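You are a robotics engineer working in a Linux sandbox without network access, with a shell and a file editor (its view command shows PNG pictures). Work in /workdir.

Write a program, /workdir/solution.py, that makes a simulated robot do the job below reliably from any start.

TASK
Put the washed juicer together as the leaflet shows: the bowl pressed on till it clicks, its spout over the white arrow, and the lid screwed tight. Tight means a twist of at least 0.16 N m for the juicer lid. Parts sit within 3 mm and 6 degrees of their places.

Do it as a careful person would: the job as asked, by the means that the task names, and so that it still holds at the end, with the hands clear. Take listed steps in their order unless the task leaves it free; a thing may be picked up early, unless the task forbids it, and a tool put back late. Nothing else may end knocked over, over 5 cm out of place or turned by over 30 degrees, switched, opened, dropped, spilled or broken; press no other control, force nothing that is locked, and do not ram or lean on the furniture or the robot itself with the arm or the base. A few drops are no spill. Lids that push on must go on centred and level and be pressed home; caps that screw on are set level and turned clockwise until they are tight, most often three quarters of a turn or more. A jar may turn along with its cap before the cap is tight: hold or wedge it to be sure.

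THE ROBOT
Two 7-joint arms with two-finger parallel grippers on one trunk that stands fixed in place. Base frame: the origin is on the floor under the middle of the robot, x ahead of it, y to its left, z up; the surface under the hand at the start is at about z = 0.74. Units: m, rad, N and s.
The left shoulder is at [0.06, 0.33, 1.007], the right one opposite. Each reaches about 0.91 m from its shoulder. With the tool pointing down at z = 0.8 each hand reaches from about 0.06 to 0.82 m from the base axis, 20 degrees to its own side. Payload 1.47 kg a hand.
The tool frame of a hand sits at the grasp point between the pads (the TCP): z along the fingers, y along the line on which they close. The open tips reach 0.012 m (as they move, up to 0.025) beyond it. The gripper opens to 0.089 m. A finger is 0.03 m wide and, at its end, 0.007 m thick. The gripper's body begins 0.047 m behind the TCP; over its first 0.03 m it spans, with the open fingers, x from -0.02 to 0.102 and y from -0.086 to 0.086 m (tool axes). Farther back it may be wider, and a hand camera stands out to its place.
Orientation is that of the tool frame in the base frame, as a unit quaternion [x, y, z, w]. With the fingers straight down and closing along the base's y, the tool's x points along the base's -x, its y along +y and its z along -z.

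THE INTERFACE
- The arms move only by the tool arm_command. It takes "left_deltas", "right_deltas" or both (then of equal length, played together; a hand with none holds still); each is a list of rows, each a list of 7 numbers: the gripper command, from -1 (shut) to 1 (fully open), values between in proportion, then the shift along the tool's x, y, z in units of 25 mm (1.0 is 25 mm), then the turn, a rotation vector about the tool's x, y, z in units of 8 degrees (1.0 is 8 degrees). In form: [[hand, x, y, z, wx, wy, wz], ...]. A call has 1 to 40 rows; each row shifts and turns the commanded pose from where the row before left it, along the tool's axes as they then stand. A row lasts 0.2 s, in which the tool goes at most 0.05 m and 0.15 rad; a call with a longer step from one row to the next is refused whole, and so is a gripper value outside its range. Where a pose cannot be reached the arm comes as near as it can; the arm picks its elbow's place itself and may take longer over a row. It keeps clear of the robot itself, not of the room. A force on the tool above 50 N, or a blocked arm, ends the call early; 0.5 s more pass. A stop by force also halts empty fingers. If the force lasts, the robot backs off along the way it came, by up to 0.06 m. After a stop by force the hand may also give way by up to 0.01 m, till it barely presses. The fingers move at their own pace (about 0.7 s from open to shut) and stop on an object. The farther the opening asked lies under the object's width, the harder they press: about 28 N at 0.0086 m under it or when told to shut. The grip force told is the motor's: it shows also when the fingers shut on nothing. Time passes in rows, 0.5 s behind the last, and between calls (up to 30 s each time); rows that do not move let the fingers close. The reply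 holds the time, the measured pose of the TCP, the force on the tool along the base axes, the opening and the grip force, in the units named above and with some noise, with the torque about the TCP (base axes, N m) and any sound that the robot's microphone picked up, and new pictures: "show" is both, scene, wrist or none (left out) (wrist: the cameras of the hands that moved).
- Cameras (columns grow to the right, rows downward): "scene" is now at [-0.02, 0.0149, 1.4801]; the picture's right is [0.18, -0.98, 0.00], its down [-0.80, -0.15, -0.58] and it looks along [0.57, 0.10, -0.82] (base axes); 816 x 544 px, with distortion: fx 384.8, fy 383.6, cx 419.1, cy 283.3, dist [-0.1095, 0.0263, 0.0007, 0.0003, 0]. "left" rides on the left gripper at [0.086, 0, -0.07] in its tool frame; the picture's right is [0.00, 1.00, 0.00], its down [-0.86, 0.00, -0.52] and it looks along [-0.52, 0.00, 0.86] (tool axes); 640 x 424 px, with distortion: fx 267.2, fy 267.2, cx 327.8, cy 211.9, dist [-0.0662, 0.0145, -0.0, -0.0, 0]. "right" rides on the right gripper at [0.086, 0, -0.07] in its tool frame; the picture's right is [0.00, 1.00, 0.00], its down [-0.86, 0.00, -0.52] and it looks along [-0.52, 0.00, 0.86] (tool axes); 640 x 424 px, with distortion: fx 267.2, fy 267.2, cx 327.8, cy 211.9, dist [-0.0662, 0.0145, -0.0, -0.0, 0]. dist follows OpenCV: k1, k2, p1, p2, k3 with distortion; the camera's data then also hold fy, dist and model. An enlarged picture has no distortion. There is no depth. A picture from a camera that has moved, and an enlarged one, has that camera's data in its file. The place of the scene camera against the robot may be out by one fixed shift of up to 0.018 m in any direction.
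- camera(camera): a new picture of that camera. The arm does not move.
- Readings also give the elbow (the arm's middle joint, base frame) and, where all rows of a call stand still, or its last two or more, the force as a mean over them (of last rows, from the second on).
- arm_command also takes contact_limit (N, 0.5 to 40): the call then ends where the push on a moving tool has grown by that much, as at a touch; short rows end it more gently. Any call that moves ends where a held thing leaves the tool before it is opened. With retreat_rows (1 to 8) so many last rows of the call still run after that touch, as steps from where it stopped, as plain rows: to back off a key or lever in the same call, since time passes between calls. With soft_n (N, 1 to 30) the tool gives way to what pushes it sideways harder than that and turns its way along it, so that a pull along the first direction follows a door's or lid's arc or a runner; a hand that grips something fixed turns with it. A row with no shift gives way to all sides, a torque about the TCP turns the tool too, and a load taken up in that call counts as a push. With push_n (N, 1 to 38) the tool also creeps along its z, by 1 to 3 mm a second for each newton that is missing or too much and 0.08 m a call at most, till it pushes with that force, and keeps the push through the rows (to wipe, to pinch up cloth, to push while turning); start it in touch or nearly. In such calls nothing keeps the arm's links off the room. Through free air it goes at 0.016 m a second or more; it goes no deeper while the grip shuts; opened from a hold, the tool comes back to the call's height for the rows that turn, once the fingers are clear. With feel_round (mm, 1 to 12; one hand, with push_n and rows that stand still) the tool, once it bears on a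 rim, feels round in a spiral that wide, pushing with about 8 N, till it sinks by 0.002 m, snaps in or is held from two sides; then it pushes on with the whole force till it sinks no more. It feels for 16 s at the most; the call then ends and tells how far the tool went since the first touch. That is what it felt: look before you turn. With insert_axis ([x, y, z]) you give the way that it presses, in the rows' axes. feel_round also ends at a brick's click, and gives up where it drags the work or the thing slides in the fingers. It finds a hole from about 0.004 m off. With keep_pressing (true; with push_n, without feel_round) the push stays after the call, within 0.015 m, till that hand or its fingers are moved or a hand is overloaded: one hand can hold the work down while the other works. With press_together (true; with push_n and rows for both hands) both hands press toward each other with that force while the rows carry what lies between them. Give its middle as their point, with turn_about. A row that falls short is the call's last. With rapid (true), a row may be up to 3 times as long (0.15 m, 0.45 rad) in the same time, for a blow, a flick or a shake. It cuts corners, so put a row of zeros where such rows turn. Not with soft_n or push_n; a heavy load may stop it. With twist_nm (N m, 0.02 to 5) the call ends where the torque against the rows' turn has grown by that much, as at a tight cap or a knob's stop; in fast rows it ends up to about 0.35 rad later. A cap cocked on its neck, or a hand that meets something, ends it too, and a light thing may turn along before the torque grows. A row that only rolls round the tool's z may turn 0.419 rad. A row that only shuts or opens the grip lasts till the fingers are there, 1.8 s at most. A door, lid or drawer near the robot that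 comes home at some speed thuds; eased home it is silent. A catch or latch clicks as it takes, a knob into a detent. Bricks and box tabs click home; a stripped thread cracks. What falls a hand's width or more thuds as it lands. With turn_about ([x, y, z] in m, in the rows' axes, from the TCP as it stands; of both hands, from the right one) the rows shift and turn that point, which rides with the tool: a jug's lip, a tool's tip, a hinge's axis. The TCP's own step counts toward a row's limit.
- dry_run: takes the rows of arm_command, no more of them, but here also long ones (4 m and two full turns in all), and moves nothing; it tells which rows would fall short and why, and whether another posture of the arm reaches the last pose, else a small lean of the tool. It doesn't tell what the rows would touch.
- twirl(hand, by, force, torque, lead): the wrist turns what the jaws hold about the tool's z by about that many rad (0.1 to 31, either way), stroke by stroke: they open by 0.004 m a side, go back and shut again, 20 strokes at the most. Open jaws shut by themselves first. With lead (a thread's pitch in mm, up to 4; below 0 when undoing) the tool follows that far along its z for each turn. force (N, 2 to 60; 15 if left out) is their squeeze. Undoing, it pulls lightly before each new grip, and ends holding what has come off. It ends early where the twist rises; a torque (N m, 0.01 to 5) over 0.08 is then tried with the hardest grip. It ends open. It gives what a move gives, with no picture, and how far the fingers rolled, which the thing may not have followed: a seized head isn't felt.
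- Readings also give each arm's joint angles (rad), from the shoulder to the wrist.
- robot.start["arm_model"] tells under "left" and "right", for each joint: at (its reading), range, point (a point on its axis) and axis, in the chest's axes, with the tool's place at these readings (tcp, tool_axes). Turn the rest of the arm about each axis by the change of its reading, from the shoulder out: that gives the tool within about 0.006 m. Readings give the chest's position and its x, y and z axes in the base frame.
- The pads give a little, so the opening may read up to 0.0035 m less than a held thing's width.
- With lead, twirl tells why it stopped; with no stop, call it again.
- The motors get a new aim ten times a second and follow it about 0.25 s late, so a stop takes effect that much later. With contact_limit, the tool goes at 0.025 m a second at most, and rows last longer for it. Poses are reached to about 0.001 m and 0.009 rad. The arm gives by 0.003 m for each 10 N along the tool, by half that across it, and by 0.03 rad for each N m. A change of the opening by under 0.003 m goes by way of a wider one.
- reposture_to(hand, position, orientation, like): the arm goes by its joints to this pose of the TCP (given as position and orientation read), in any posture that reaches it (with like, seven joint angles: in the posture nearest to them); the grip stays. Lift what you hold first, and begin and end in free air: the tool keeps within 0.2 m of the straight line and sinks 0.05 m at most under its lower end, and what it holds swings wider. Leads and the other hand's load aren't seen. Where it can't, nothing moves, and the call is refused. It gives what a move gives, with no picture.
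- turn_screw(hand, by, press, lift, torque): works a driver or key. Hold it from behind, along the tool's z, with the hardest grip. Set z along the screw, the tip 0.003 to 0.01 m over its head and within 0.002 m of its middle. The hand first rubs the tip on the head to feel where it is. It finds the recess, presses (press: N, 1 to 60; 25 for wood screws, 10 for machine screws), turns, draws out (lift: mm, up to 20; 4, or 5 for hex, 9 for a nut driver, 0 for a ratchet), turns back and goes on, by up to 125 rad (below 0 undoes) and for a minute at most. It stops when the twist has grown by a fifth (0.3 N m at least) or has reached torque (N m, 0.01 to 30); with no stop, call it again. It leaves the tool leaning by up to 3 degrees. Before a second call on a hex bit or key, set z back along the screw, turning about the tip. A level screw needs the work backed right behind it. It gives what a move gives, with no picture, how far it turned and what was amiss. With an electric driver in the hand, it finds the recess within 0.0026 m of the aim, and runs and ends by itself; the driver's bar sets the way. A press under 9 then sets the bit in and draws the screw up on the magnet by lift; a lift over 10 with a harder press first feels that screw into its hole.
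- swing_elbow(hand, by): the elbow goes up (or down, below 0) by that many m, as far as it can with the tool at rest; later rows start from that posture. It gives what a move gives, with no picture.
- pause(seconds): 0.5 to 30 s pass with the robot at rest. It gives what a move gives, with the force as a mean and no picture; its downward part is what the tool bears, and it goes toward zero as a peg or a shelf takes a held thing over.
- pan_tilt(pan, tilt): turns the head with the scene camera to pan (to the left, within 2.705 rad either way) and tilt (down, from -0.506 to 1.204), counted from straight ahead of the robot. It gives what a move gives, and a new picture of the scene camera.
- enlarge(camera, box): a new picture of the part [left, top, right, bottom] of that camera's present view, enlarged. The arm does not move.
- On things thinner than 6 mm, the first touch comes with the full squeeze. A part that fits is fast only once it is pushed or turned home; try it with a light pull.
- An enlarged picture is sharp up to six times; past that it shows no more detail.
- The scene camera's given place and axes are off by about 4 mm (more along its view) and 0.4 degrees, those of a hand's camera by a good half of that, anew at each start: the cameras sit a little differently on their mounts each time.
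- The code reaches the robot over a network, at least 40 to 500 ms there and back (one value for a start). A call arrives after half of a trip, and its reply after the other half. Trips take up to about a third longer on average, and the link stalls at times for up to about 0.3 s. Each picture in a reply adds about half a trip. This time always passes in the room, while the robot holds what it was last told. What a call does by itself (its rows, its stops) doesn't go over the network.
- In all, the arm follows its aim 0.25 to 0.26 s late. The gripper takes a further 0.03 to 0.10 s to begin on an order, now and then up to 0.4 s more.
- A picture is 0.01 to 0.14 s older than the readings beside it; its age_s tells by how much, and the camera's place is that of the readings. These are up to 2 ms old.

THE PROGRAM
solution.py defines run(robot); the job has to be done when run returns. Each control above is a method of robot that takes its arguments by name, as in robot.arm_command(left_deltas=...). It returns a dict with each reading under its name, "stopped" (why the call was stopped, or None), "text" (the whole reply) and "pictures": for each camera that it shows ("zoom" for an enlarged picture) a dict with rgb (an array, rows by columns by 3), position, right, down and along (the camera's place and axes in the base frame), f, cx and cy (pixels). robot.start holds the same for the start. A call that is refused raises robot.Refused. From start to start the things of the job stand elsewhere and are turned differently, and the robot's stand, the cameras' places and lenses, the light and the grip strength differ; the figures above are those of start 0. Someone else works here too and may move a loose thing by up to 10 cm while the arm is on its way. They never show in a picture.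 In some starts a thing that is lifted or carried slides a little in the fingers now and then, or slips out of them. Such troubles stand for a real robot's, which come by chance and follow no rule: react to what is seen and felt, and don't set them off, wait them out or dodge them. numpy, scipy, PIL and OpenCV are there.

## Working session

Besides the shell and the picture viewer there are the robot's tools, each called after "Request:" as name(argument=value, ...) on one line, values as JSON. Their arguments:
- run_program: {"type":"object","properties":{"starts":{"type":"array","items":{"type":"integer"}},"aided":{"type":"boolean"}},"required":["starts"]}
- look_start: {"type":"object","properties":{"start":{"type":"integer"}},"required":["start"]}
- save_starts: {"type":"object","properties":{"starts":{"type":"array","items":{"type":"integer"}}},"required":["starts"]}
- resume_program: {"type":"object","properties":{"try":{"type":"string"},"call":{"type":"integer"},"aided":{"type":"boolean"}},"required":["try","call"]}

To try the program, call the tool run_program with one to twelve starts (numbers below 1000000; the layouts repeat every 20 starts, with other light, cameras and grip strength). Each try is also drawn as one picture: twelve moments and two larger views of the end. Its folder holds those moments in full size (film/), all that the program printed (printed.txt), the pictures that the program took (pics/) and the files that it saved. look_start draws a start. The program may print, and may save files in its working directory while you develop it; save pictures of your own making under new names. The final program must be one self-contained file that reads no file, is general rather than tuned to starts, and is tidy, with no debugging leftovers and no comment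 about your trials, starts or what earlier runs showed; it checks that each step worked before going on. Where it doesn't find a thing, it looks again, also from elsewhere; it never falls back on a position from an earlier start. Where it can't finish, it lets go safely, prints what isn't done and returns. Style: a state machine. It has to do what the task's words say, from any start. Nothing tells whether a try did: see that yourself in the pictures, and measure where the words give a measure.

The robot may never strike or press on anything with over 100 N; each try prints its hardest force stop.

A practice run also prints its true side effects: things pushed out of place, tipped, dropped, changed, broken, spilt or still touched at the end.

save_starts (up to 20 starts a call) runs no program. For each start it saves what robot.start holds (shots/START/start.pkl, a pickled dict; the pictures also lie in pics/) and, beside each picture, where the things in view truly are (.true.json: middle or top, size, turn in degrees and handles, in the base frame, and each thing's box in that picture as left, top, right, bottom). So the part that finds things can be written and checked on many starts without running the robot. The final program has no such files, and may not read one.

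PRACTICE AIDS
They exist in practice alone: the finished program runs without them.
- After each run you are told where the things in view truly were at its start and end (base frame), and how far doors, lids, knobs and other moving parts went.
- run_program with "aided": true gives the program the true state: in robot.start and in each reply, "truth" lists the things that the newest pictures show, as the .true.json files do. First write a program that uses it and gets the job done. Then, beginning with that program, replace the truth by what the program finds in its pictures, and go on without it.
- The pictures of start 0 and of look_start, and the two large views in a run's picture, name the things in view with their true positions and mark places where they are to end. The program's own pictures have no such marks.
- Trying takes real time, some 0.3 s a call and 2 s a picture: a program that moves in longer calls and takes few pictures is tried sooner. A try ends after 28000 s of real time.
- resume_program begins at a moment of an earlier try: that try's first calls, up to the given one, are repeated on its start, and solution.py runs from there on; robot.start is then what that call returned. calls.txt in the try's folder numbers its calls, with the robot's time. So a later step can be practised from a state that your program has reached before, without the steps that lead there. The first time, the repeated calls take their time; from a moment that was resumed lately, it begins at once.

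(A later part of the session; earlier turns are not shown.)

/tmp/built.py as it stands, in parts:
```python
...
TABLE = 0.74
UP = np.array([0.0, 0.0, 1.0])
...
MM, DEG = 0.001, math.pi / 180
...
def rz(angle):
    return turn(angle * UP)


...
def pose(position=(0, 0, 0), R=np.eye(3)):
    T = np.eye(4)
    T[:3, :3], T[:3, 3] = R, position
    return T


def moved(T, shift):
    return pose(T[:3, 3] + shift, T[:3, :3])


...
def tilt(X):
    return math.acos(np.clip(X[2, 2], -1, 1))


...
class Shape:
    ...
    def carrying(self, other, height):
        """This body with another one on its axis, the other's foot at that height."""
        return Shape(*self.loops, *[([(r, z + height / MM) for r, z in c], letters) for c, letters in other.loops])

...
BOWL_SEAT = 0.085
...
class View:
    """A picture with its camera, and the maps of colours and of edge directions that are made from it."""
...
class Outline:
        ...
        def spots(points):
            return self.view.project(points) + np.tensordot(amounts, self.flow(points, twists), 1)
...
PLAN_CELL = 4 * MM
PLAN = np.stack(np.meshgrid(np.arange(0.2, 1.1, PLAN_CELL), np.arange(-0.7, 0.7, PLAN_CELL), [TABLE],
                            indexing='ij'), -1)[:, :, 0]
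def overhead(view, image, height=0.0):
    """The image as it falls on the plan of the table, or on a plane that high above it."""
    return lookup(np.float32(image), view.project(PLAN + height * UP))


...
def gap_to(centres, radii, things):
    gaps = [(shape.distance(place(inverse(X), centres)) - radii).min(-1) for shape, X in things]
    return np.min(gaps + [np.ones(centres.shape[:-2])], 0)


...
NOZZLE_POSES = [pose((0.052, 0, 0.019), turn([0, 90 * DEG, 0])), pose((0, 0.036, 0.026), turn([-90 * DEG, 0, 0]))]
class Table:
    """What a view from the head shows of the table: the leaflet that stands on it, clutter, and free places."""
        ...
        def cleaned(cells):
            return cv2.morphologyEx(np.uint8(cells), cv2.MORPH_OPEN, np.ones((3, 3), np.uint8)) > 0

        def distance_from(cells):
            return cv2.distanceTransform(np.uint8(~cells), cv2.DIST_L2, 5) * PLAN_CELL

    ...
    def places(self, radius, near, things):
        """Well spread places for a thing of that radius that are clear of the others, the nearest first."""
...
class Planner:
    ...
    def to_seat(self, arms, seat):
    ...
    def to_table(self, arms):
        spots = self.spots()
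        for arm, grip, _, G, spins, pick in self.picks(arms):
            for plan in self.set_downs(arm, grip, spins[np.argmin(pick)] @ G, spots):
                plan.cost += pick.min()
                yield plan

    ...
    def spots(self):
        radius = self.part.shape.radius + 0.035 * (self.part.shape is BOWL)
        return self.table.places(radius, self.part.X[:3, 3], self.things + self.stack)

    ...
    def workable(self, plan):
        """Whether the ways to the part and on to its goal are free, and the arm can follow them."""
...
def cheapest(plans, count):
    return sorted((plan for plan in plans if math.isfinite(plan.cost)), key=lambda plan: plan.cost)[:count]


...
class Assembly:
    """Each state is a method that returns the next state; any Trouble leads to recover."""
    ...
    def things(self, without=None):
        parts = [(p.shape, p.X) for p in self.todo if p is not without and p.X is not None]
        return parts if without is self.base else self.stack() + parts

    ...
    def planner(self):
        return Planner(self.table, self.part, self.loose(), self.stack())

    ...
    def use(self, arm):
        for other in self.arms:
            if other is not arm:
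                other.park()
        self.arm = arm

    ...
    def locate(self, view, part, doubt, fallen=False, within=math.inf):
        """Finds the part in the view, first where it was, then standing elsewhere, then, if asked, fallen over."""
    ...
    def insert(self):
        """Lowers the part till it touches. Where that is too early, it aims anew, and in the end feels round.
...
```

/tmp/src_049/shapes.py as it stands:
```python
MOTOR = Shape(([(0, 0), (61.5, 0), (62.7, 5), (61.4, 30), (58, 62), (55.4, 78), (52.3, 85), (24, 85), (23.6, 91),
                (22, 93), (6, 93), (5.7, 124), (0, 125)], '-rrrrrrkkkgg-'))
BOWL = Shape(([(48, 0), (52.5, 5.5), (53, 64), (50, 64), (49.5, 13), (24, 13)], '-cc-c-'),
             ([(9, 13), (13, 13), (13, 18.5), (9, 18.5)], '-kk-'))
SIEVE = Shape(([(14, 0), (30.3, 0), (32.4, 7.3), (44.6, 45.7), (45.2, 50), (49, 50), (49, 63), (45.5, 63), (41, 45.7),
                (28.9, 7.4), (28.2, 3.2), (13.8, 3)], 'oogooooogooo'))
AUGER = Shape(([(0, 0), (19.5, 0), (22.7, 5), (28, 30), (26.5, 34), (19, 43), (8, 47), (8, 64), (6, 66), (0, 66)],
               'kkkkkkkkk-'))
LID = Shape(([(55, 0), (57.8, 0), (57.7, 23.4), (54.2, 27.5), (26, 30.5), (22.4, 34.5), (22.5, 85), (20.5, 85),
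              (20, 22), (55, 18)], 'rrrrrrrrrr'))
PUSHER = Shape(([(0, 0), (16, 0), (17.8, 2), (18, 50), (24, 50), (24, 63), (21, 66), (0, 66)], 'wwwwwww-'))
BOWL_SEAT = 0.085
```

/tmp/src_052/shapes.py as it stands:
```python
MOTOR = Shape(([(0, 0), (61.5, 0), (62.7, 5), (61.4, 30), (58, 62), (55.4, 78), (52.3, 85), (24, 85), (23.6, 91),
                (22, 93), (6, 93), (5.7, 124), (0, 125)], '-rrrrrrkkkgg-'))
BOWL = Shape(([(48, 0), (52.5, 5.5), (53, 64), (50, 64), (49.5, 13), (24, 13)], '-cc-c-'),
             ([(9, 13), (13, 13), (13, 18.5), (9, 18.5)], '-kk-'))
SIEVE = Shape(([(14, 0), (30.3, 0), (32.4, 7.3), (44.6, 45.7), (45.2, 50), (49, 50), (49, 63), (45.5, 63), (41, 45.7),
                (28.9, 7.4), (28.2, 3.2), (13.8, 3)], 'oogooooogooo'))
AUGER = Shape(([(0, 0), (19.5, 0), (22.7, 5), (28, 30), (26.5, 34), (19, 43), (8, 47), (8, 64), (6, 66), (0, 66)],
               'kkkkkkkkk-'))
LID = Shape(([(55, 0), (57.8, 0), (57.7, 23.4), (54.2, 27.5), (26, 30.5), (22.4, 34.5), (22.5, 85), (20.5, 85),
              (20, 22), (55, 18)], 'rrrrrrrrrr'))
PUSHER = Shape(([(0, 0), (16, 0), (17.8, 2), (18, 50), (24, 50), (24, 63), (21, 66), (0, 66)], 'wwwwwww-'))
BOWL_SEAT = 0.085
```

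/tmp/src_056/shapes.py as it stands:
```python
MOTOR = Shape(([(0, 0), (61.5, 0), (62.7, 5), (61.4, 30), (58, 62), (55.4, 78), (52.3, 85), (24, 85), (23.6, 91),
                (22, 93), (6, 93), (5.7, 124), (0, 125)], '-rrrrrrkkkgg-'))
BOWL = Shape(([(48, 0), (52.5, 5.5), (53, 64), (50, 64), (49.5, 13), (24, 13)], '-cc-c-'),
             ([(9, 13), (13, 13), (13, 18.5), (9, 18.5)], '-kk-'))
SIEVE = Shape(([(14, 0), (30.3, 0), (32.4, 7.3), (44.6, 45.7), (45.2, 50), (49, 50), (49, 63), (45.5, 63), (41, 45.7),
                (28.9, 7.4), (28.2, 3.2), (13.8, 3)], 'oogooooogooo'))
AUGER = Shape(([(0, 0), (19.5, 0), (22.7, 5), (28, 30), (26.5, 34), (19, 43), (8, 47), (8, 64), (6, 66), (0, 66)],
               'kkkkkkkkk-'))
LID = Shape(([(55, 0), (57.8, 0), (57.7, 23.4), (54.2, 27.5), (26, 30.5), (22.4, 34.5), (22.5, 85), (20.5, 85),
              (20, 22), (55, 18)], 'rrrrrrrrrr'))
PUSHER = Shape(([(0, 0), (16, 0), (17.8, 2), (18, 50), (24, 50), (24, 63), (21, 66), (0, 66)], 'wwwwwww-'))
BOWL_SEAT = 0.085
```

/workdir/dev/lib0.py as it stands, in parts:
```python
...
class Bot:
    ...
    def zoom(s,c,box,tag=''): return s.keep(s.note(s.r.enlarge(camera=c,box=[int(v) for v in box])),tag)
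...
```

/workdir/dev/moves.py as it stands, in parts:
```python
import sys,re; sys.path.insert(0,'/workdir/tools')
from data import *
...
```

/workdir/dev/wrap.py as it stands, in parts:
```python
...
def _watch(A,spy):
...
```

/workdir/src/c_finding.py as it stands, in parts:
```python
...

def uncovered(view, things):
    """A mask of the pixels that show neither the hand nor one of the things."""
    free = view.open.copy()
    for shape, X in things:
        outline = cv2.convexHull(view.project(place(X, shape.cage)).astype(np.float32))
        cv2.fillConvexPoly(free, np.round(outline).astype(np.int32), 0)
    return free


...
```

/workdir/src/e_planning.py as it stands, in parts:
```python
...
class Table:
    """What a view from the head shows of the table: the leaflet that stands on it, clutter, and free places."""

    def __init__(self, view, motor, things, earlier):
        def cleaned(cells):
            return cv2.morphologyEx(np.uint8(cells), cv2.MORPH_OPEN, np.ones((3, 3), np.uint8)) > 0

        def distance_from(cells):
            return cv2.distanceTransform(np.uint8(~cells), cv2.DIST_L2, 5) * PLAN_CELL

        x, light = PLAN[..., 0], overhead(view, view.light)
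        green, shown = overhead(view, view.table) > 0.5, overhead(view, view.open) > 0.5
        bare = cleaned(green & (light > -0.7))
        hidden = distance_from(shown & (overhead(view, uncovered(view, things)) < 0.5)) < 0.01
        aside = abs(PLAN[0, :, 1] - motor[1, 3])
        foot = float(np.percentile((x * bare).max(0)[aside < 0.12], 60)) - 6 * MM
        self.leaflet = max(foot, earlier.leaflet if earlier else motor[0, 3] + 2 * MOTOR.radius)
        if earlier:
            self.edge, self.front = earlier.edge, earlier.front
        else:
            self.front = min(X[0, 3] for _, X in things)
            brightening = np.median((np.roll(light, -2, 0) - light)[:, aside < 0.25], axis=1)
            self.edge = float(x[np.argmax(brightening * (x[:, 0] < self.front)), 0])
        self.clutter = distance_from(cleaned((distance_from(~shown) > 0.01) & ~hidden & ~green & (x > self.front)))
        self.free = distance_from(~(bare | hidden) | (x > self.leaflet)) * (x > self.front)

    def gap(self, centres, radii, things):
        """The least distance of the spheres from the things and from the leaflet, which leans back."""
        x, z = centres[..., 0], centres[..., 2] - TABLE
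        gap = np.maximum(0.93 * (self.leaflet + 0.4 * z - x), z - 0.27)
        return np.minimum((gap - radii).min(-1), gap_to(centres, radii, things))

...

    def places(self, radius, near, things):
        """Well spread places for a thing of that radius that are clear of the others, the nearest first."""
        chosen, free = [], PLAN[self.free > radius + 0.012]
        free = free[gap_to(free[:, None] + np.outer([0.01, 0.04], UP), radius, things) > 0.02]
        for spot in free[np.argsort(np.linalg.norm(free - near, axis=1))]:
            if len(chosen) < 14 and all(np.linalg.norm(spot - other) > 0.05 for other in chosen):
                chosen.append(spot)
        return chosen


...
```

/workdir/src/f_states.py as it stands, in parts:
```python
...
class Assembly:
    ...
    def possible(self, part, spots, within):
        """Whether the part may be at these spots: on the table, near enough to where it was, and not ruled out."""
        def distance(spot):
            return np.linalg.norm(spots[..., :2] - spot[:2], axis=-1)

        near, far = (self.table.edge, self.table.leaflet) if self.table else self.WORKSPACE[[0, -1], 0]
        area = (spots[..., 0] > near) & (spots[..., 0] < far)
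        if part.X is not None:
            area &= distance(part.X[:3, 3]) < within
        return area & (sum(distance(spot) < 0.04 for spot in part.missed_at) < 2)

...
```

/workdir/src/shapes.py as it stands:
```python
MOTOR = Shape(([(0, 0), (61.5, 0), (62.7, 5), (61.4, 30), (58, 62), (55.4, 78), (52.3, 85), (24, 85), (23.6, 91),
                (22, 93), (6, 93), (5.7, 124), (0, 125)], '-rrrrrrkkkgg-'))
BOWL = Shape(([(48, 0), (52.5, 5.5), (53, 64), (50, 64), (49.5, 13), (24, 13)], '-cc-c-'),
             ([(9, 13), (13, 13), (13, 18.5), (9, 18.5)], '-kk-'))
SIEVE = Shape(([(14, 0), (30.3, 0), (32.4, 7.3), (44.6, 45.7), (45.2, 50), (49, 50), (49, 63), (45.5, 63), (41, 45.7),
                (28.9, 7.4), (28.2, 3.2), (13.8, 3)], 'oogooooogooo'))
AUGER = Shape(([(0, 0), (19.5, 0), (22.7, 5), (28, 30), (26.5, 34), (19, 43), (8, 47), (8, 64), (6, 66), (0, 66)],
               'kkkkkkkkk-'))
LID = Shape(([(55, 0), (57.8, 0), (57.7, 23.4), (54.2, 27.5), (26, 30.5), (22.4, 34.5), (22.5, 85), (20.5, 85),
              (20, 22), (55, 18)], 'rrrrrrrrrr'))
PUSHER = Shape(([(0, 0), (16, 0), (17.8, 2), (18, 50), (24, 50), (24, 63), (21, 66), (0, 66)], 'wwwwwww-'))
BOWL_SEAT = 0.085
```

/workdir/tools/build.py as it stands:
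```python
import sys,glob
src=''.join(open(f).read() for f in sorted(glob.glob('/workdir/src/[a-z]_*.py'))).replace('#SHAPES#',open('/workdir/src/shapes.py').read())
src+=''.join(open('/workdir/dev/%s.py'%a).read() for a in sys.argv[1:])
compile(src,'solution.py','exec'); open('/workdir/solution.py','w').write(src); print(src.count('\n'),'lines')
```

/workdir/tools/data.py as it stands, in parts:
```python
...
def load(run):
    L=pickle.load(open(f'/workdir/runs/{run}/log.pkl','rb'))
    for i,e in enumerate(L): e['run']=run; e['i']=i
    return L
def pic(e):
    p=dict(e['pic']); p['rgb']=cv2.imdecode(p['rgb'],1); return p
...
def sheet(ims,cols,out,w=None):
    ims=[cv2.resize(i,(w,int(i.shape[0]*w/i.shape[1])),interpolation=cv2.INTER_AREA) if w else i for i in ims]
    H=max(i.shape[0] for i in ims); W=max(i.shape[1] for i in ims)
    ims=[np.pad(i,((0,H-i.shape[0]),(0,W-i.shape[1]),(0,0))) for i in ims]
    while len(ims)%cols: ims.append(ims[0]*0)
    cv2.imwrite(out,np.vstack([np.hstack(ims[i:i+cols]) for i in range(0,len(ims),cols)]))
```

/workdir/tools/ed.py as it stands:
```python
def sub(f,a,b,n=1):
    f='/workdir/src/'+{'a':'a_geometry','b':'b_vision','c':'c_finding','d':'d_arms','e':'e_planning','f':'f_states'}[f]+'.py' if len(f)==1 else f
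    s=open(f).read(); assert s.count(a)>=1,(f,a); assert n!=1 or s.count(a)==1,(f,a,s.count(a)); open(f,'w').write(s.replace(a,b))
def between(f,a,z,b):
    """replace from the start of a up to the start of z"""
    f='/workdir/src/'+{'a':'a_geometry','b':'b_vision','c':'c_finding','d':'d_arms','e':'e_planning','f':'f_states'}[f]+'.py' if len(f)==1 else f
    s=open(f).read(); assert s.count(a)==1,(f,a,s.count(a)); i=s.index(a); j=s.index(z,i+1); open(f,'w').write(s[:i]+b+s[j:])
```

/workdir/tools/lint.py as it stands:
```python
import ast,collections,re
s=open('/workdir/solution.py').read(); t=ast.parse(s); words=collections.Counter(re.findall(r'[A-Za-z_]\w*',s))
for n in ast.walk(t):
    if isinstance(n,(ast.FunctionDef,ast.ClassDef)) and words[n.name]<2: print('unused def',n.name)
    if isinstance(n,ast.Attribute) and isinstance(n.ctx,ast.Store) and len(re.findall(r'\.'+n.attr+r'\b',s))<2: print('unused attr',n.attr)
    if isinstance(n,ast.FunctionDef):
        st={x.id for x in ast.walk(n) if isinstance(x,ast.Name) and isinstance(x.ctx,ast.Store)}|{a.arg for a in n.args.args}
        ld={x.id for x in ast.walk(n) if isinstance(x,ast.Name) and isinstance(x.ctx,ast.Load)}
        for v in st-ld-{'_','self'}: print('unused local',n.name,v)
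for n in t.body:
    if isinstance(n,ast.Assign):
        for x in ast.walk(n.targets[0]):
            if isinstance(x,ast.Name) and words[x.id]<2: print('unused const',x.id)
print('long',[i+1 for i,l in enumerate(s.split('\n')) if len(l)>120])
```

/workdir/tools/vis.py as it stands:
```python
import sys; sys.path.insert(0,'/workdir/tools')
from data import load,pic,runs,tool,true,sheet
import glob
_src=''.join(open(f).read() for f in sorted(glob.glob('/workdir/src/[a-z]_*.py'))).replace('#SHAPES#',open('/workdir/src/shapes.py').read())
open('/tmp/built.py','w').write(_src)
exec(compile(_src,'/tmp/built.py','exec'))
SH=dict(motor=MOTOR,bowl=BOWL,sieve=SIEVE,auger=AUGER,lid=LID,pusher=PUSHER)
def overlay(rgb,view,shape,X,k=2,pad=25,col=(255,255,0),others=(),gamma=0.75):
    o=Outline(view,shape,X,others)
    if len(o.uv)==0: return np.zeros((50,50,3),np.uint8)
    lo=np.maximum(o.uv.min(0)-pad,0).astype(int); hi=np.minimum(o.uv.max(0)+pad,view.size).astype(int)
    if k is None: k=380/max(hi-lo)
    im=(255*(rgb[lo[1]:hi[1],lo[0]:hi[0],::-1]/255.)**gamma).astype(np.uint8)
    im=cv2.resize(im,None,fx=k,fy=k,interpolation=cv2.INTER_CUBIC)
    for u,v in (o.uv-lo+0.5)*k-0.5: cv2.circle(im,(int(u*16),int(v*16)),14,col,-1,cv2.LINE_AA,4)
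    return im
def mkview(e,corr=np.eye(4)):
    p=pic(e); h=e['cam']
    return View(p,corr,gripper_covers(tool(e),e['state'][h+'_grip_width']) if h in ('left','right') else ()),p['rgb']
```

View /tmp/m.png

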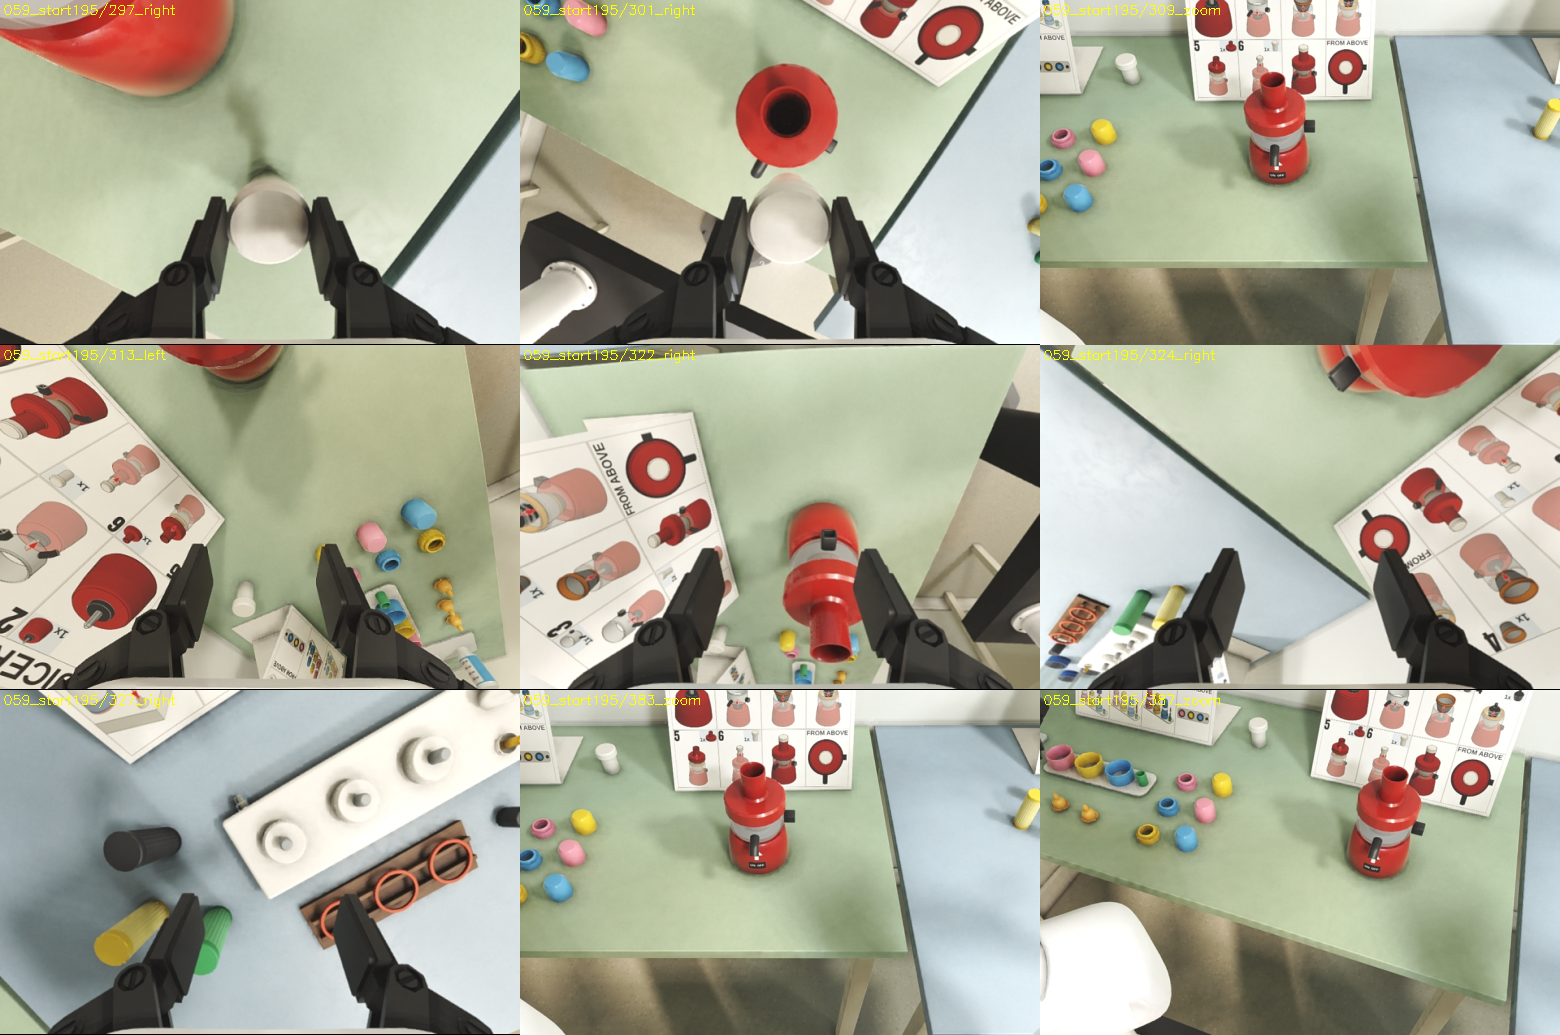

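```bash
cd /workdir && cat > /tmp/p.py <<'EOF'
import sys; sys.path.insert(0,'/workdir/tools')
from ed import *
sub('c','''def uncovered(view, things):''','''def plan_value(cells, points):
    """What a map of the plan holds under each of the points."""
    index = np.clip(np.round((points - PLAN[0, 0])[..., :2] / PLAN_CELL).astype(int), 0, np.array(cells.shape) - 1)
    return cells[index[..., 0], index[..., 1]]


def uncovered(view, things):''')
sub('e','''"""What a view from the head shows of the table: the leaflet that stands on it, clutter, and free places."""''',
 '''"""What a view from the head shows of the table: the leaflets along its back, clutter, and free places."""''')
sub('e','''            self.edge, self.front = earlier.edge, earlier.front
        else:
''','''            self.edge, self.front, self.backdrop = earlier.edge, earlier.front, earlier.backdrop
        else:
            self.backdrop = distance_from(~cleaned(green & shown) & (x > self.leaflet))
''')
between('e','''    def gap(self, centres, radii, things):''','''    def places(''','''    def holds(self, spots):
        """Which of the spots lie on the table, in front of the leaflets or between them."""
        x = spots[..., 0]
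        return (x > self.edge) & ((x < self.leaflet) | (plan_value(self.backdrop, spots) > 0.015))

    def gap(self, centres, radii, things):
        """The least distance of the spheres from the things and from the leaflets, which lean back."""
        x, z = centres[..., 0], centres[..., 2] - TABLE
        gap = np.max([0.93 * (self.leaflet + 0.4 * z - x), z - 0.27, plan_value(self.backdrop, centres) - 0.01], 0)
        return np.minimum((gap - radii).min(-1), gap_to(centres, radii, things))

    def clutter_gap(self, centres, radii):
        above = np.maximum(centres[..., 2] - TABLE - 0.045, 0)
        return (np.hypot(plan_value(self.clutter, centres), above) - radii).min(-1)

''')
sub('f','''        near, far = (self.table.edge, self.table.leaflet) if self.table else self.WORKSPACE[[0, -1], 0]
        area = (spots[..., 0] > near) & (spots[..., 0] < far)
''','''        near, far = self.WORKSPACE[[0, -1], 0]
        area = self.table.holds(spots) if self.table else (spots[..., 0] > near) & (spots[..., 0] < far)
''')
EOF
python3 /tmp/p.py && python3 tools/build.py && python3 tools/lint.py; cat dev/drops.py; cat tools/data.py; ls runs/059_start195/pics | grep zoom.png | tr '\n' ' '
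```

```text
1683 lines
long []


_DROPPED=set(); _RNG=np.random.default_rng(int(_time.time()*1000)%2**31)
WHICH=('bowl','sieve','lid')
def HOOK(self,spy,name):
    if name=='carry' and self.plan.seating and self.part.name not in _DROPPED and self.part.name in WHICH:
        _DROPPED.add(self.part.name)
        arm,plan,planner=self.arm,self.plan,self.planner()
        above=planner.above_goal(plan); beside=arm.within_reach(moved(above,-0.07*above[:3,0]*[1,1,0]))
        lead=planner.inward_path(arm,plan.grasp,plan.grip.width)
        path=planner.carry_path(arm,lead[-1] if lead else arm.T,beside,plan.grasp,plan.grip.width)
        n0=len(arm.rows_along(lead,0.03,0.145)) if lead else 0
        rows=arm.rows_along(lead+path,0.03,0.145); k=n0+int(_RNG.uniform(0.25,1.0)*(len(rows)-n0))
        d=[[-1.0,*map(float,r)] for r in rows[:k]]+[[min(1,(plan.grip.width+0.012)/0.0445-1),*map(float,r)] for r in (rows+[[0]*6]*2)[k:k+2]]
        arm.set_opening(plan.grip.width+0.012)
        for i in range(0,len(d),40): arm.note(self.robot.arm_command(**{arm.side+'_deltas':d[i:i+40]}))
        arm.holding=None; spy.say('FORCED DROP at row',k,'of',len(rows),np.round(arm.T[:3,3],2))
        raise Trouble('dropped on purpose')
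import pickle,glob,cv2,numpy as np,math
from scipy.spatial.transform import Rotation
def rz(a):
    c,s=math.cos(a),math.sin(a); return np.array([[c,-s,0],[s,c,0],[0,0,1.]])
def pose(p=(0,0,0),R=np.eye(3)):
    T=np.eye(4); T[:3,:3]=R; T[:3,3]=p; return T
def load(run):
    L=pickle.load(open(f'/workdir/runs/{run}/log.pkl','rb'))
    for i,e in enumerate(L): e['run']=run; e['i']=i
    return L
def pic(e):
    p=dict(e['pic']); p['rgb']=cv2.imdecode(p['rgb'],1); return p
def runs(prefix): return sorted(r.split('/')[-2] for r in glob.glob(f'/workdir/runs/{prefix}*/log.pkl'))
def tool(e,h=None):
    h=h or e['cam']; s=e['state']; return pose(s[h+'_position'],Rotation.from_quat(s[h+'_orientation']).as_matrix())
def true(e,n):
    t=e['truth'][n]; c=np.array(t['centre']); a=np.radians(t['yaw'])
    if n=='bowl': c=c+rz(a)@[-0.0110,0.0212,0]
    return pose([c[0],c[1],c[2]-t['size'][2]/2 if c[2]-t['size'][2]/2>0.7415 else 0.74],rz(a))
def sheet(ims,cols,out,w=None):
    ims=[cv2.resize(i,(w,int(i.shape[0]*w/i.shape[1])),interpolation=cv2.INTER_AREA) if w else i for i in ims]
    H=max(i.shape[0] for i in ims); W=max(i.shape[1] for i in ims)
    ims=[np.pad(i,((0,H-i.shape[0]),(0,W-i.shape[1]),(0,0))) for i in ims]
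    while len(ims)%cols: ims.append(ims[0]*0)
    cv2.imwrite(out,np.vstack([np.hstack(ims[i:i+cols]) for i in range(0,len(ims),cols)]))
005_zoom.png 006_zoom.png 030_zoom.png 065_zoom.png 095_zoom.png 117_zoom.png 139_zoom.png 164_zoom.png 201_zoom.png 267_zoom.png 287_zoom.png 309_zoom.png 335_zoom.png 360_zoom.png 383_zoom.png 385_zoom.png 387_zoom.png 389_zoom.png 
```

```bash
cd /workdir && cat > dev/bd.py <<'EOF'
import sys,json; sys.path.insert(0,'/workdir/tools')
from vis import *
import pickle,re
def P(run,n):
    p=json.load(open(f'/workdir/runs/{run}/pics/{n}.json')); p['rgb']=cv2.imread(f'/workdir/runs/{run}/pics/{n}.png')[...,::-1]; return p
st=pickle.load(open(sorted(glob.glob('/workdir/shots/*/start.pkl'))[0],'rb'))
class R:
    start=st; Refused=RuntimeError
M={193:(.62,.025),194:(.57,-.075),195:(.62,.075),197:(.67,-.075),198:(.57,-.025),201:(.67,.075),203:(.57,.075),204:(.57,-.025)}
ims=[]
for s,m in M.items():
    A=Assembly(R()); run=f'059_start{s}'
    zs=sorted(f.split('/')[-1][:-4] for f in glob.glob(f'/workdir/runs/{run}/pics/*zoom.png'))
    p=P(run,zs[2]); v=View(p); A.locate(v,A.base,5*MM)
    shift=np.array([*m,0.74])-A.axis; A.base.X=pose([*m,0.74],rz(math.pi)); v.T=moved(v.T,shift)
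    for part in sorted(A.todo,key=lambda p:-p.shape.radius): A.locate(v,part,5*MM)
    A.table=t=Table(v,A.base.X,A.things(),None); print(s,'leaflet %.3f'%t.leaflet, np.round(shift,3))
    im=np.dstack([overhead(v,p['rgb'][...,c]) for c in (2,1,0)]).astype(np.uint8)
    im=cv2.resize(im,None,fx=1.5,fy=1.5)
    for mask,col in ((t.backdrop>0,(0,0,255)),(t.holds(PLAN),(255,0,0))):
        cs,_=cv2.findContours(cv2.resize(np.uint8(mask),None,fx=1.5,fy=1.5,interpolation=0),cv2.RETR_LIST,cv2.CHAIN_APPROX_NONE); cv2.drawContours(im,cs,-1,col,1)
    ims.append(np.ascontiguousarray(im[::-1,::-1]))
    if s==195:
        while len(A.todo)>1:
            q=A.todo.pop(0); A.base.shape=A.base.shape.carrying(q.shape,q.seat); A.nozzles=[moved(X,BOWL_SEAT*UP) for X in NOZZLE_POSES]
        v0=View(P(run,'287_zoom')); v0.T=moved(v0.T,shift)
        for n in ('309','335'):
            v=View(P(run,n+'_zoom')); v.T=moved(v.T,shift); A.surveys=[v0,v]; A.part.X=None
            print(n,A.locate(v,A.part,5*MM,True),np.round(A.part.X[:3,3],3),tilt(A.part.X)/DEG)
        A.table=Table(v,A.base.X,A.things(),A.table)
        for a in A.arms: a.T=a.aim=a.rest; a.can_follow=lambda p:True
        pl=A.planner(); seat=moved(A.base.X,A.part.seat*UP)
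        for plans in (pl.to_seat(A.arms,seat),pl.to_table(A.arms)):
            for plan in cheapest(plans,5):
                print(round(plan.cost,2),plan.arm.side,plan.seating,round(180-tilt(plan.grasp)/DEG),pl.workable(plan))
sheet(ims,3,'/tmp/m.png')
EOF
python3 dev/bd.py
```

```text
193 leaflet 0.850 [ 0.002 -0.011  0.001]
194 leaflet 0.786 [0.014 0.001 0.001]
195 leaflet 0.810 [-0.012  0.011  0.001]
309 True [0.893 0.451 0.74 ] 0.0
335 True [0.895 0.452 0.739] 0.0
3.57 left False 45 True
4.74 left False 45 True
4.75 left False 45 True
5.55 left False 60 True
5.88 left False 45 True
197 leaflet 0.858 [0.01  0.005 0.002]
198 leaflet 0.794 [ 0.013 -0.004  0.001]
201 leaflet 0.910 [-0.019 -0.007 -0.   ]
203 leaflet 0.766 [0.008 0.007 0.001]
204 leaflet 0.782 [ 0.011 -0.006  0.002]
```

View /tmp/m.png

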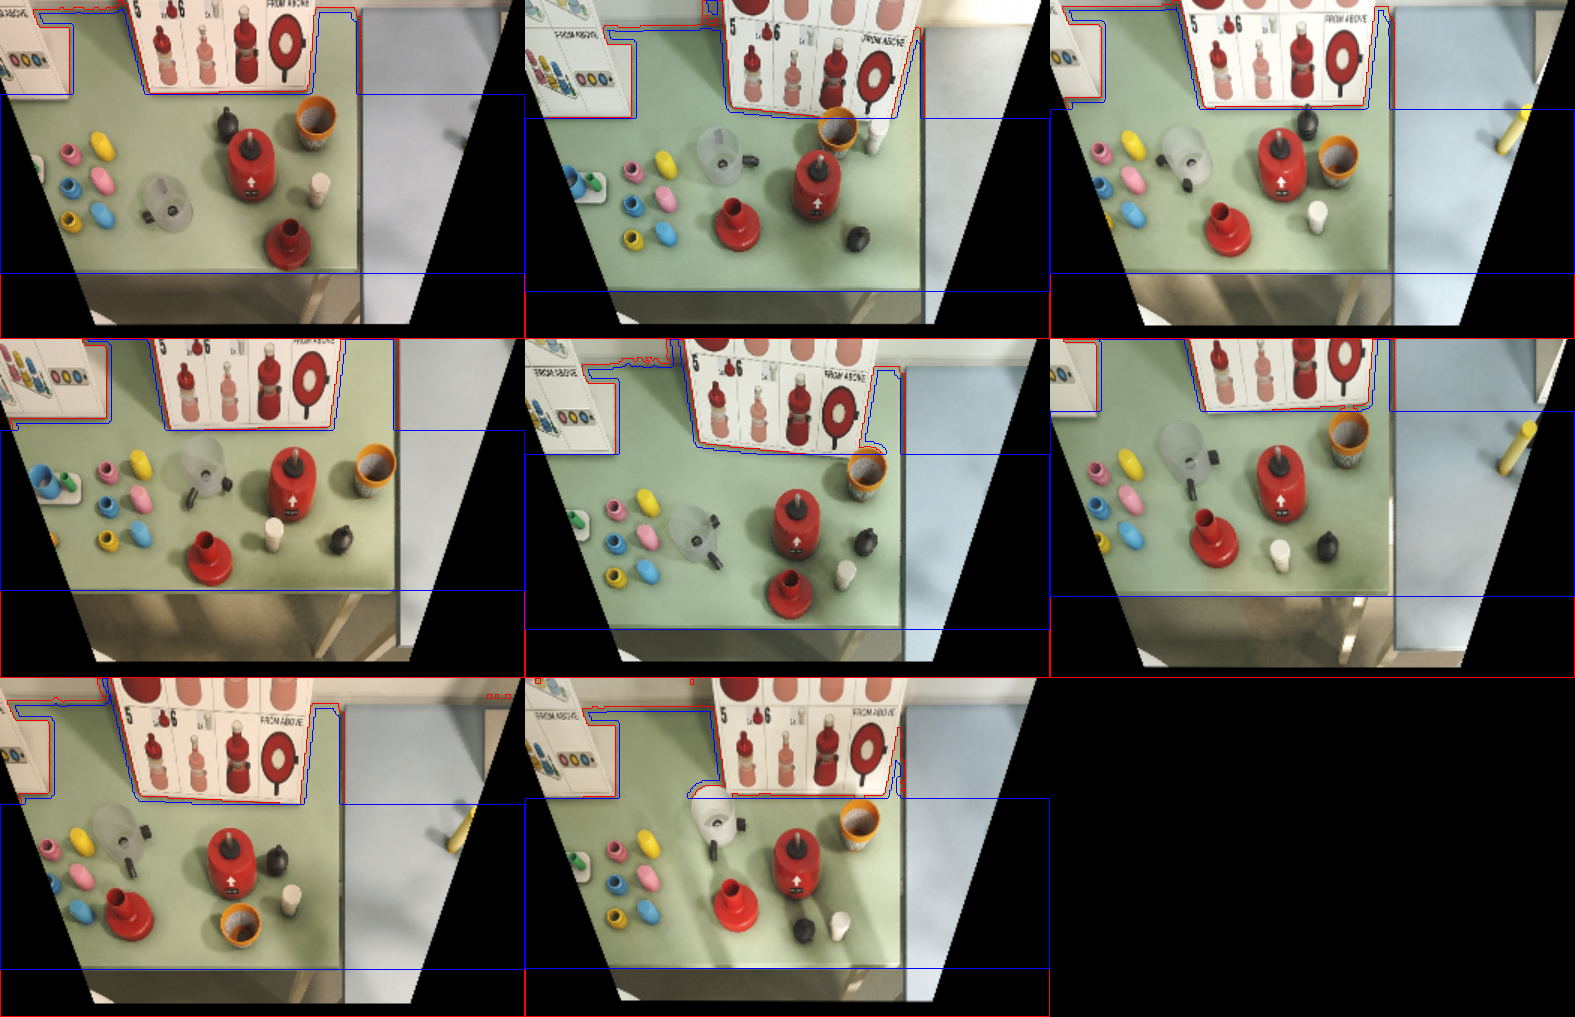

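```bash
cd /workdir && python3 tools/build.py wrap
```

```text
1753 lines
```

Request:
run_program(starts=[195], aided=true)

```text
start 195: the program ran to its end; ended at 350 s after 199 calls; force stops 0; side effects: none; picture: runs/060_start195/film.png
truly, at the start (base frame, m): juicer sieve middle [0.628, -0.065, 0.771], turned 17.0 degrees; juicer auger middle [0.745, 0.012, 0.773], turned -56.0 degrees; juicer pusher middle [0.493, -0.013, 0.773], turned 2.0 degrees; juicer bowl middle [0.64, 0.336, 0.772], turned 174.0 degrees; juicer lid middle [0.473, 0.218, 0.782], turned -86.0 degrees; juicer motor middle [0.62, 0.075, 0.802], turned -90.0 degrees
truly, at the end (base frame, m): juicer sieve middle [0.62, 0.074, 0.87], turned -44.0 degrees; juicer pusher middle [0.621, 0.075, 0.947], turned 31.0 degrees; juicer bowl middle [0.599, 0.064, 0.857], turned -90.0 degrees; juicer lid middle [0.62, 0.075, 0.922], turned -96.0 degrees; yellow bottle collar middle [0.505, 0.555, 0.751], turned 90.0 degrees; blue bottle hood middle [0.515, 0.465, 0.762], turned 90.0 degrees; filter seal middle [0.58, -0.715, 0.76], turned 90.0 degrees; blue bottle collar middle [0.595, 0.555, 0.751], turned 90.0 degrees; mineral cartridge middle [0.655, -0.575, 0.785], turned 90.0 degrees; filter seal middle [0.58, -0.79, 0.76], turned 90.0 degrees; pink bottle hood middle [0.605, 0.465, 0.762], turned 90.0 degrees; seal board middle [0.58, -0.79, 0.749], turned -90.0 degrees; filter seal middle [0.58, -0.865, 0.76], turned 90.0 degrees; baby bottle caddy middle [0.645, 0.775, 0.76], turned -90.0 degrees
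carry: the part slipped out of the fingers
The juicer is put together.
```

```bash
cd /workdir && cat > /tmp/mk.py <<'EOF'
import sys; sys.path.insert(0,'/workdir/tools')
from vis import *
import base64,pickle,zlib
L=load('060_start195')
sv=[e for e in L if e['tag']=='survey' and e['cam']=='zoom']
e=sv[1]; last=L[-1]
v=View(pic(e)); v.T=moved(v.T,e['shift'])
things=[(SH[n],X) for n,X in e['X'].items() if X is not None]
t=Table(v,e['X']['motor'],things,None)
blob=base64.b64encode(zlib.compress(pickle.dumps(dict(mask=(t.backdrop>0).tolist(),leaflet=t.leaflet,edge=t.edge,front=float(t.front),corr={k:c.tolist() for k,c in last['corr'].items()},shift=last['shift'].tolist(),motor=last['X']['motor'].tolist())))).decode()
open('/workdir/dev/res195.py','w').write('''

import base64,zlib,types
_D=pickle.loads(zlib.decompress(base64.b64decode(%r)))
def run(robot):
    spy=Spy(robot)
    spy.start=dict(robot.start,pictures={h:robot.camera(camera=h)['pictures'][h] for h in ('left','right')})
    A=_watch(Assembly,spy)(spy)
    for a in A.arms: a.correction=np.array(_D['corr'][a.side])
    A.head_shift=np.array(_D['shift']); A.base.X=np.array(_D['motor']); A.arrow_known=True; A.sounds.append('snap')
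    while len(A.todo)>1:
        q=A.todo.pop(0); A.base.shape=A.base.shape.carrying(q.shape,q.seat); A.base.edges=min(A.base.edges,q.edges); A.nozzles=[moved(X,BOWL_SEAT*UP) for X in NOZZLE_POSES]
    A.table=types.SimpleNamespace(leaflet=_D['leaflet'],edge=_D['edge'],front=_D['front'],backdrop=cv2.distanceTransform(np.uint8(_D['mask']),cv2.DIST_L2,5)*PLAN_CELL)
    A.table.holds=lambda s,t=A.table: Table.holds(t,s)
    A.rounds=1
    try: A.run()
    except Exception: spy.say(traceback.format_exc()); print('CRASH')
    finally: pickle.dump(spy.LOG,open('log.pkl','wb'))
'''%blob)
EOF
python3 /tmp/mk.py && python3 tools/build.py wrap res195
```

```text
1771 lines
```

Request:
resume_program(try="059_start195", call=293, aided=true)

```text
start 195: the program ran to its end; ended at 630 s after 51 calls; force stops 0; side effects: none; picture: runs/061_start195/film.png
truly, at the start (base frame, m): juicer sieve middle [0.628, -0.065, 0.771], turned 17.0 degrees; juicer auger middle [0.745, 0.012, 0.773], turned -56.0 degrees; juicer pusher middle [0.493, -0.013, 0.773], turned 2.0 degrees; juicer bowl middle [0.64, 0.336, 0.772], turned 174.0 degrees; juicer lid middle [0.473, 0.218, 0.782], turned -86.0 degrees; juicer motor middle [0.62, 0.075, 0.802], turned -90.0 degrees
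truly, at the end (base frame, m): juicer sieve middle [0.62, 0.074, 0.87], turned -44.0 degrees; juicer pusher middle [0.621, 0.074, 0.947], turned 79.0 degrees; juicer bowl middle [0.598, 0.064, 0.857], turned -91.0 degrees; juicer lid middle [0.62, 0.075, 0.922], turned -114.0 degrees; yellow bottle collar middle [0.505, 0.555, 0.751], turned 90.0 degrees; blue bottle hood middle [0.515, 0.465, 0.762], turned 90.0 degrees; filter seal middle [0.58, -0.715, 0.76], turned 90.0 degrees; blue bottle collar middle [0.595, 0.555, 0.751], turned 90.0 degrees; mineral cartridge middle [0.655, -0.575, 0.785], turned 90.0 degrees; filter seal middle [0.58, -0.79, 0.76], turned 90.0 degrees; pink bottle hood middle [0.605, 0.465, 0.762], turned 90.0 degrees; seal board middle [0.58, -0.79, 0.749], turned -90.0 degrees; filter seal middle [0.58, -0.865, 0.76], turned 90.0 degrees; baby bottle caddy middle [0.645, 0.775, 0.76], turned -90.0 degrees
The juicer is put together.
```

```bash
cd /workdir && python3 tools/build.py && python3 tools/lint.py && cp solution.py dev/cand_061.py && diff dev/good_059.py solution.py; cut -c1-190 runs/061_start195/trace.txt
```

```text
1683 lines
long []
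456a457,462
> def plan_value(cells, points):
>     """What a map of the plan holds under each of the points."""
>     index = np.clip(np.round((points - PLAN[0, 0])[..., :2] / PLAN_CELL).astype(int), 0, np.array(cells.shape) - 1)
>     return cells[index[..., 0], index[..., 1]]
> 
> 
880c886
<     """What a view from the head shows of the table: the leaflet that stands on it, clutter, and free places."""
---
>     """What a view from the head shows of the table: the leaflets along its back, clutter, and free places."""
897c903
<             self.edge, self.front = earlier.edge, earlier.front
---
>             self.edge, self.front, self.backdrop = earlier.edge, earlier.front, earlier.backdrop
898a905
>             self.backdrop = distance_from(~cleaned(green & shown) & (x > self.leaflet))
904a912,916
>     def holds(self, spots):
>         """Which of the spots lie on the table, in front of the leaflets or between them."""
>         x = spots[..., 0]
>         return (x > self.edge) & ((x < self.leaflet) | (plan_value(self.backdrop, spots) > 0.015))
> 
906c918
<         """The least distance of the spheres from the things and from the leaflet, which leans back."""
---
>         """The least distance of the spheres from the things and from the leaflets, which lean back."""
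908c920
<         gap = np.maximum(0.93 * (self.leaflet + 0.4 * z - x), z - 0.27)
---
>         gap = np.max([0.93 * (self.leaflet + 0.4 * z - x), z - 0.27, plan_value(self.backdrop, centres) - 0.01], 0)
912,913d923
<         cells = np.round((centres - PLAN[0, 0])[..., :2] / PLAN_CELL).astype(int)
<         cells = np.clip(cells, 0, np.array(PLAN.shape[:2]) - 1)
915c925
<         return (np.hypot(self.clutter[cells[..., 0], cells[..., 1]], above) - radii).min(-1)
---
>         return (np.hypot(plan_value(self.clutter, centres), above) - radii).min(-1)
1199,1200c1209,1210
<         near, far = (self.table.edge, self.table.leaflet) if self.table else self.WORKSPACE[[0, -1], 0]
<         area = (spots[..., 0] > near) & (spots[..., 0] < far)
---
>         near, far = self.WORKSPACE[[0, -1], 0]
>         area = self.table.holds(spots) if self.table else (spots[..., 0] > near) & (spots[..., 0] < far)
  4  541.4 survey   pusher l at [471  47 762] t80 err [-0.7  0.2 -0.2] t82 leaflet 0.810 edge 0.368 front 0.473 (1.7s)
  5  541.4 choose   pusher r at [471  47 762] t80 plan c13.6 seat0 lam90 lean 10/7 roll 1.8/0.0 goal [ 0.5  -0.08  0.76] t83 (0.4s)
  7  549.7 approach pusher r at [473  47 762] t79 err [ 0.8  0.1 -0.1] t82 (0.1s)
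 12  557.1 close_in pusher r at [473  47 762] t82 err [ 0.8  0.1 -0.2] t82 (0.2s)
 15  559.9 take_hol pusher r at [472  47 768] t83 err [-0.4  0.   0.3] t83 w 35.2 over -150.3 (0.1s)
 16  567.1 carry    pusher r at [478 -92 792] t83 w 34.7 over -127.0 (0.0s)
 17  567.1     in hand err [0.5 0.4 0.4] tilt 81.8/82
 19  570.6 set_down pusher r at [477 -92 761] t83 err [0.1 0.3 0.3] t83 w 34.7 over -157.4 (0.2s)
 21  572.9 let_go   pusher r (0.0s)
 25  581.0 survey   pusher r at [474 -93 762] t83 err [-1.  -0.1  0.8] t83 leaflet 0.810 edge 0.368 front 0.473 (3.2s)
 26  581.0 choose   pusher r at [474 -93 762] t83 plan c2.0 seat1 lam30 lean 53/30 roll -0.0/-2.0 goal [0.62 0.08 0.91] t0 (0.1s)
 28  589.0 approach pusher r at [475 -94 761] t83 err [ 0.2 -0.5  0.4] t83 (0.1s)
 33  596.5 close_in pusher r at [475 -93 761] t83 err [ 0.4 -0.5  0. ] t83 (0.2s)
 36  599.5 take_hol pusher r at [476 -93 768] t83 err [-0.2 -0.2  0.3] t83 w 47.1 over -150.3 (0.1s)
 39  610.9 carry    pusher r at [ 623  135 1011] t0 w 47.1 over 63.8 (0.0s)
 40  610.9     in hand err [ 1.1 -0.4 -0.1] tilt 4.5/5
 42  612.7     in hand err [ 0.6 -0.1 -0.6] tilt 0.0/0
 43  613.7 align    pusher r at [ 621   75 1008] t0 w 47.1 over 60.7 (0.3s)
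 44  617.9 insert   pusher r at [621  74 947] t0 w 47.1 over -0.6 (0.0s)
 46  620.4 release  pusher r at [476 -94 761] t83 (0.0s)
 47  620.4 check    pusher r (0.1s)
 49  629.6 survey   None   r leaflet 0.810 edge 0.368 front 0.473 (0.0s)
```

```bash
cd /workdir && cat > dev/aisle.py <<'EOF'


_PUT=set()
def HOOK(self,spy,name):
    if name=='choose' and self.part.name not in _PUT and self.part.name in ('pusher','lid','auger'):
        _PUT.add(self.part.name)
        pl=self.planner(); t=self.table
        for dx in (0.07,0.05,0.03):
            ok=(abs(PLAN[...,0]-t.leaflet-dx)<0.003)&(PLAN[...,1]>0.1)
            i=np.argmax(np.where(ok,t.backdrop,0)); spot=PLAN.reshape(-1,3)[i]
            pl.spots=lambda:[spot]
            for plan in cheapest(pl.to_table(self.arms),15):
                if pl.workable(plan):
                    self.plan,self.misses=plan,0; self.part.tried+=(self.part.X@plan.grasp,); self.use(plan.arm)
                    spy.say('TO THE AISLE',np.round(spot,3)); print('test: sets',self.part.name,'at',np.round(spot,3),'leaflet %.3f'%t.leaflet)
                    return self.approach
EOF
python3 tools/build.py wrap aisle
```

```text
1769 lines
```

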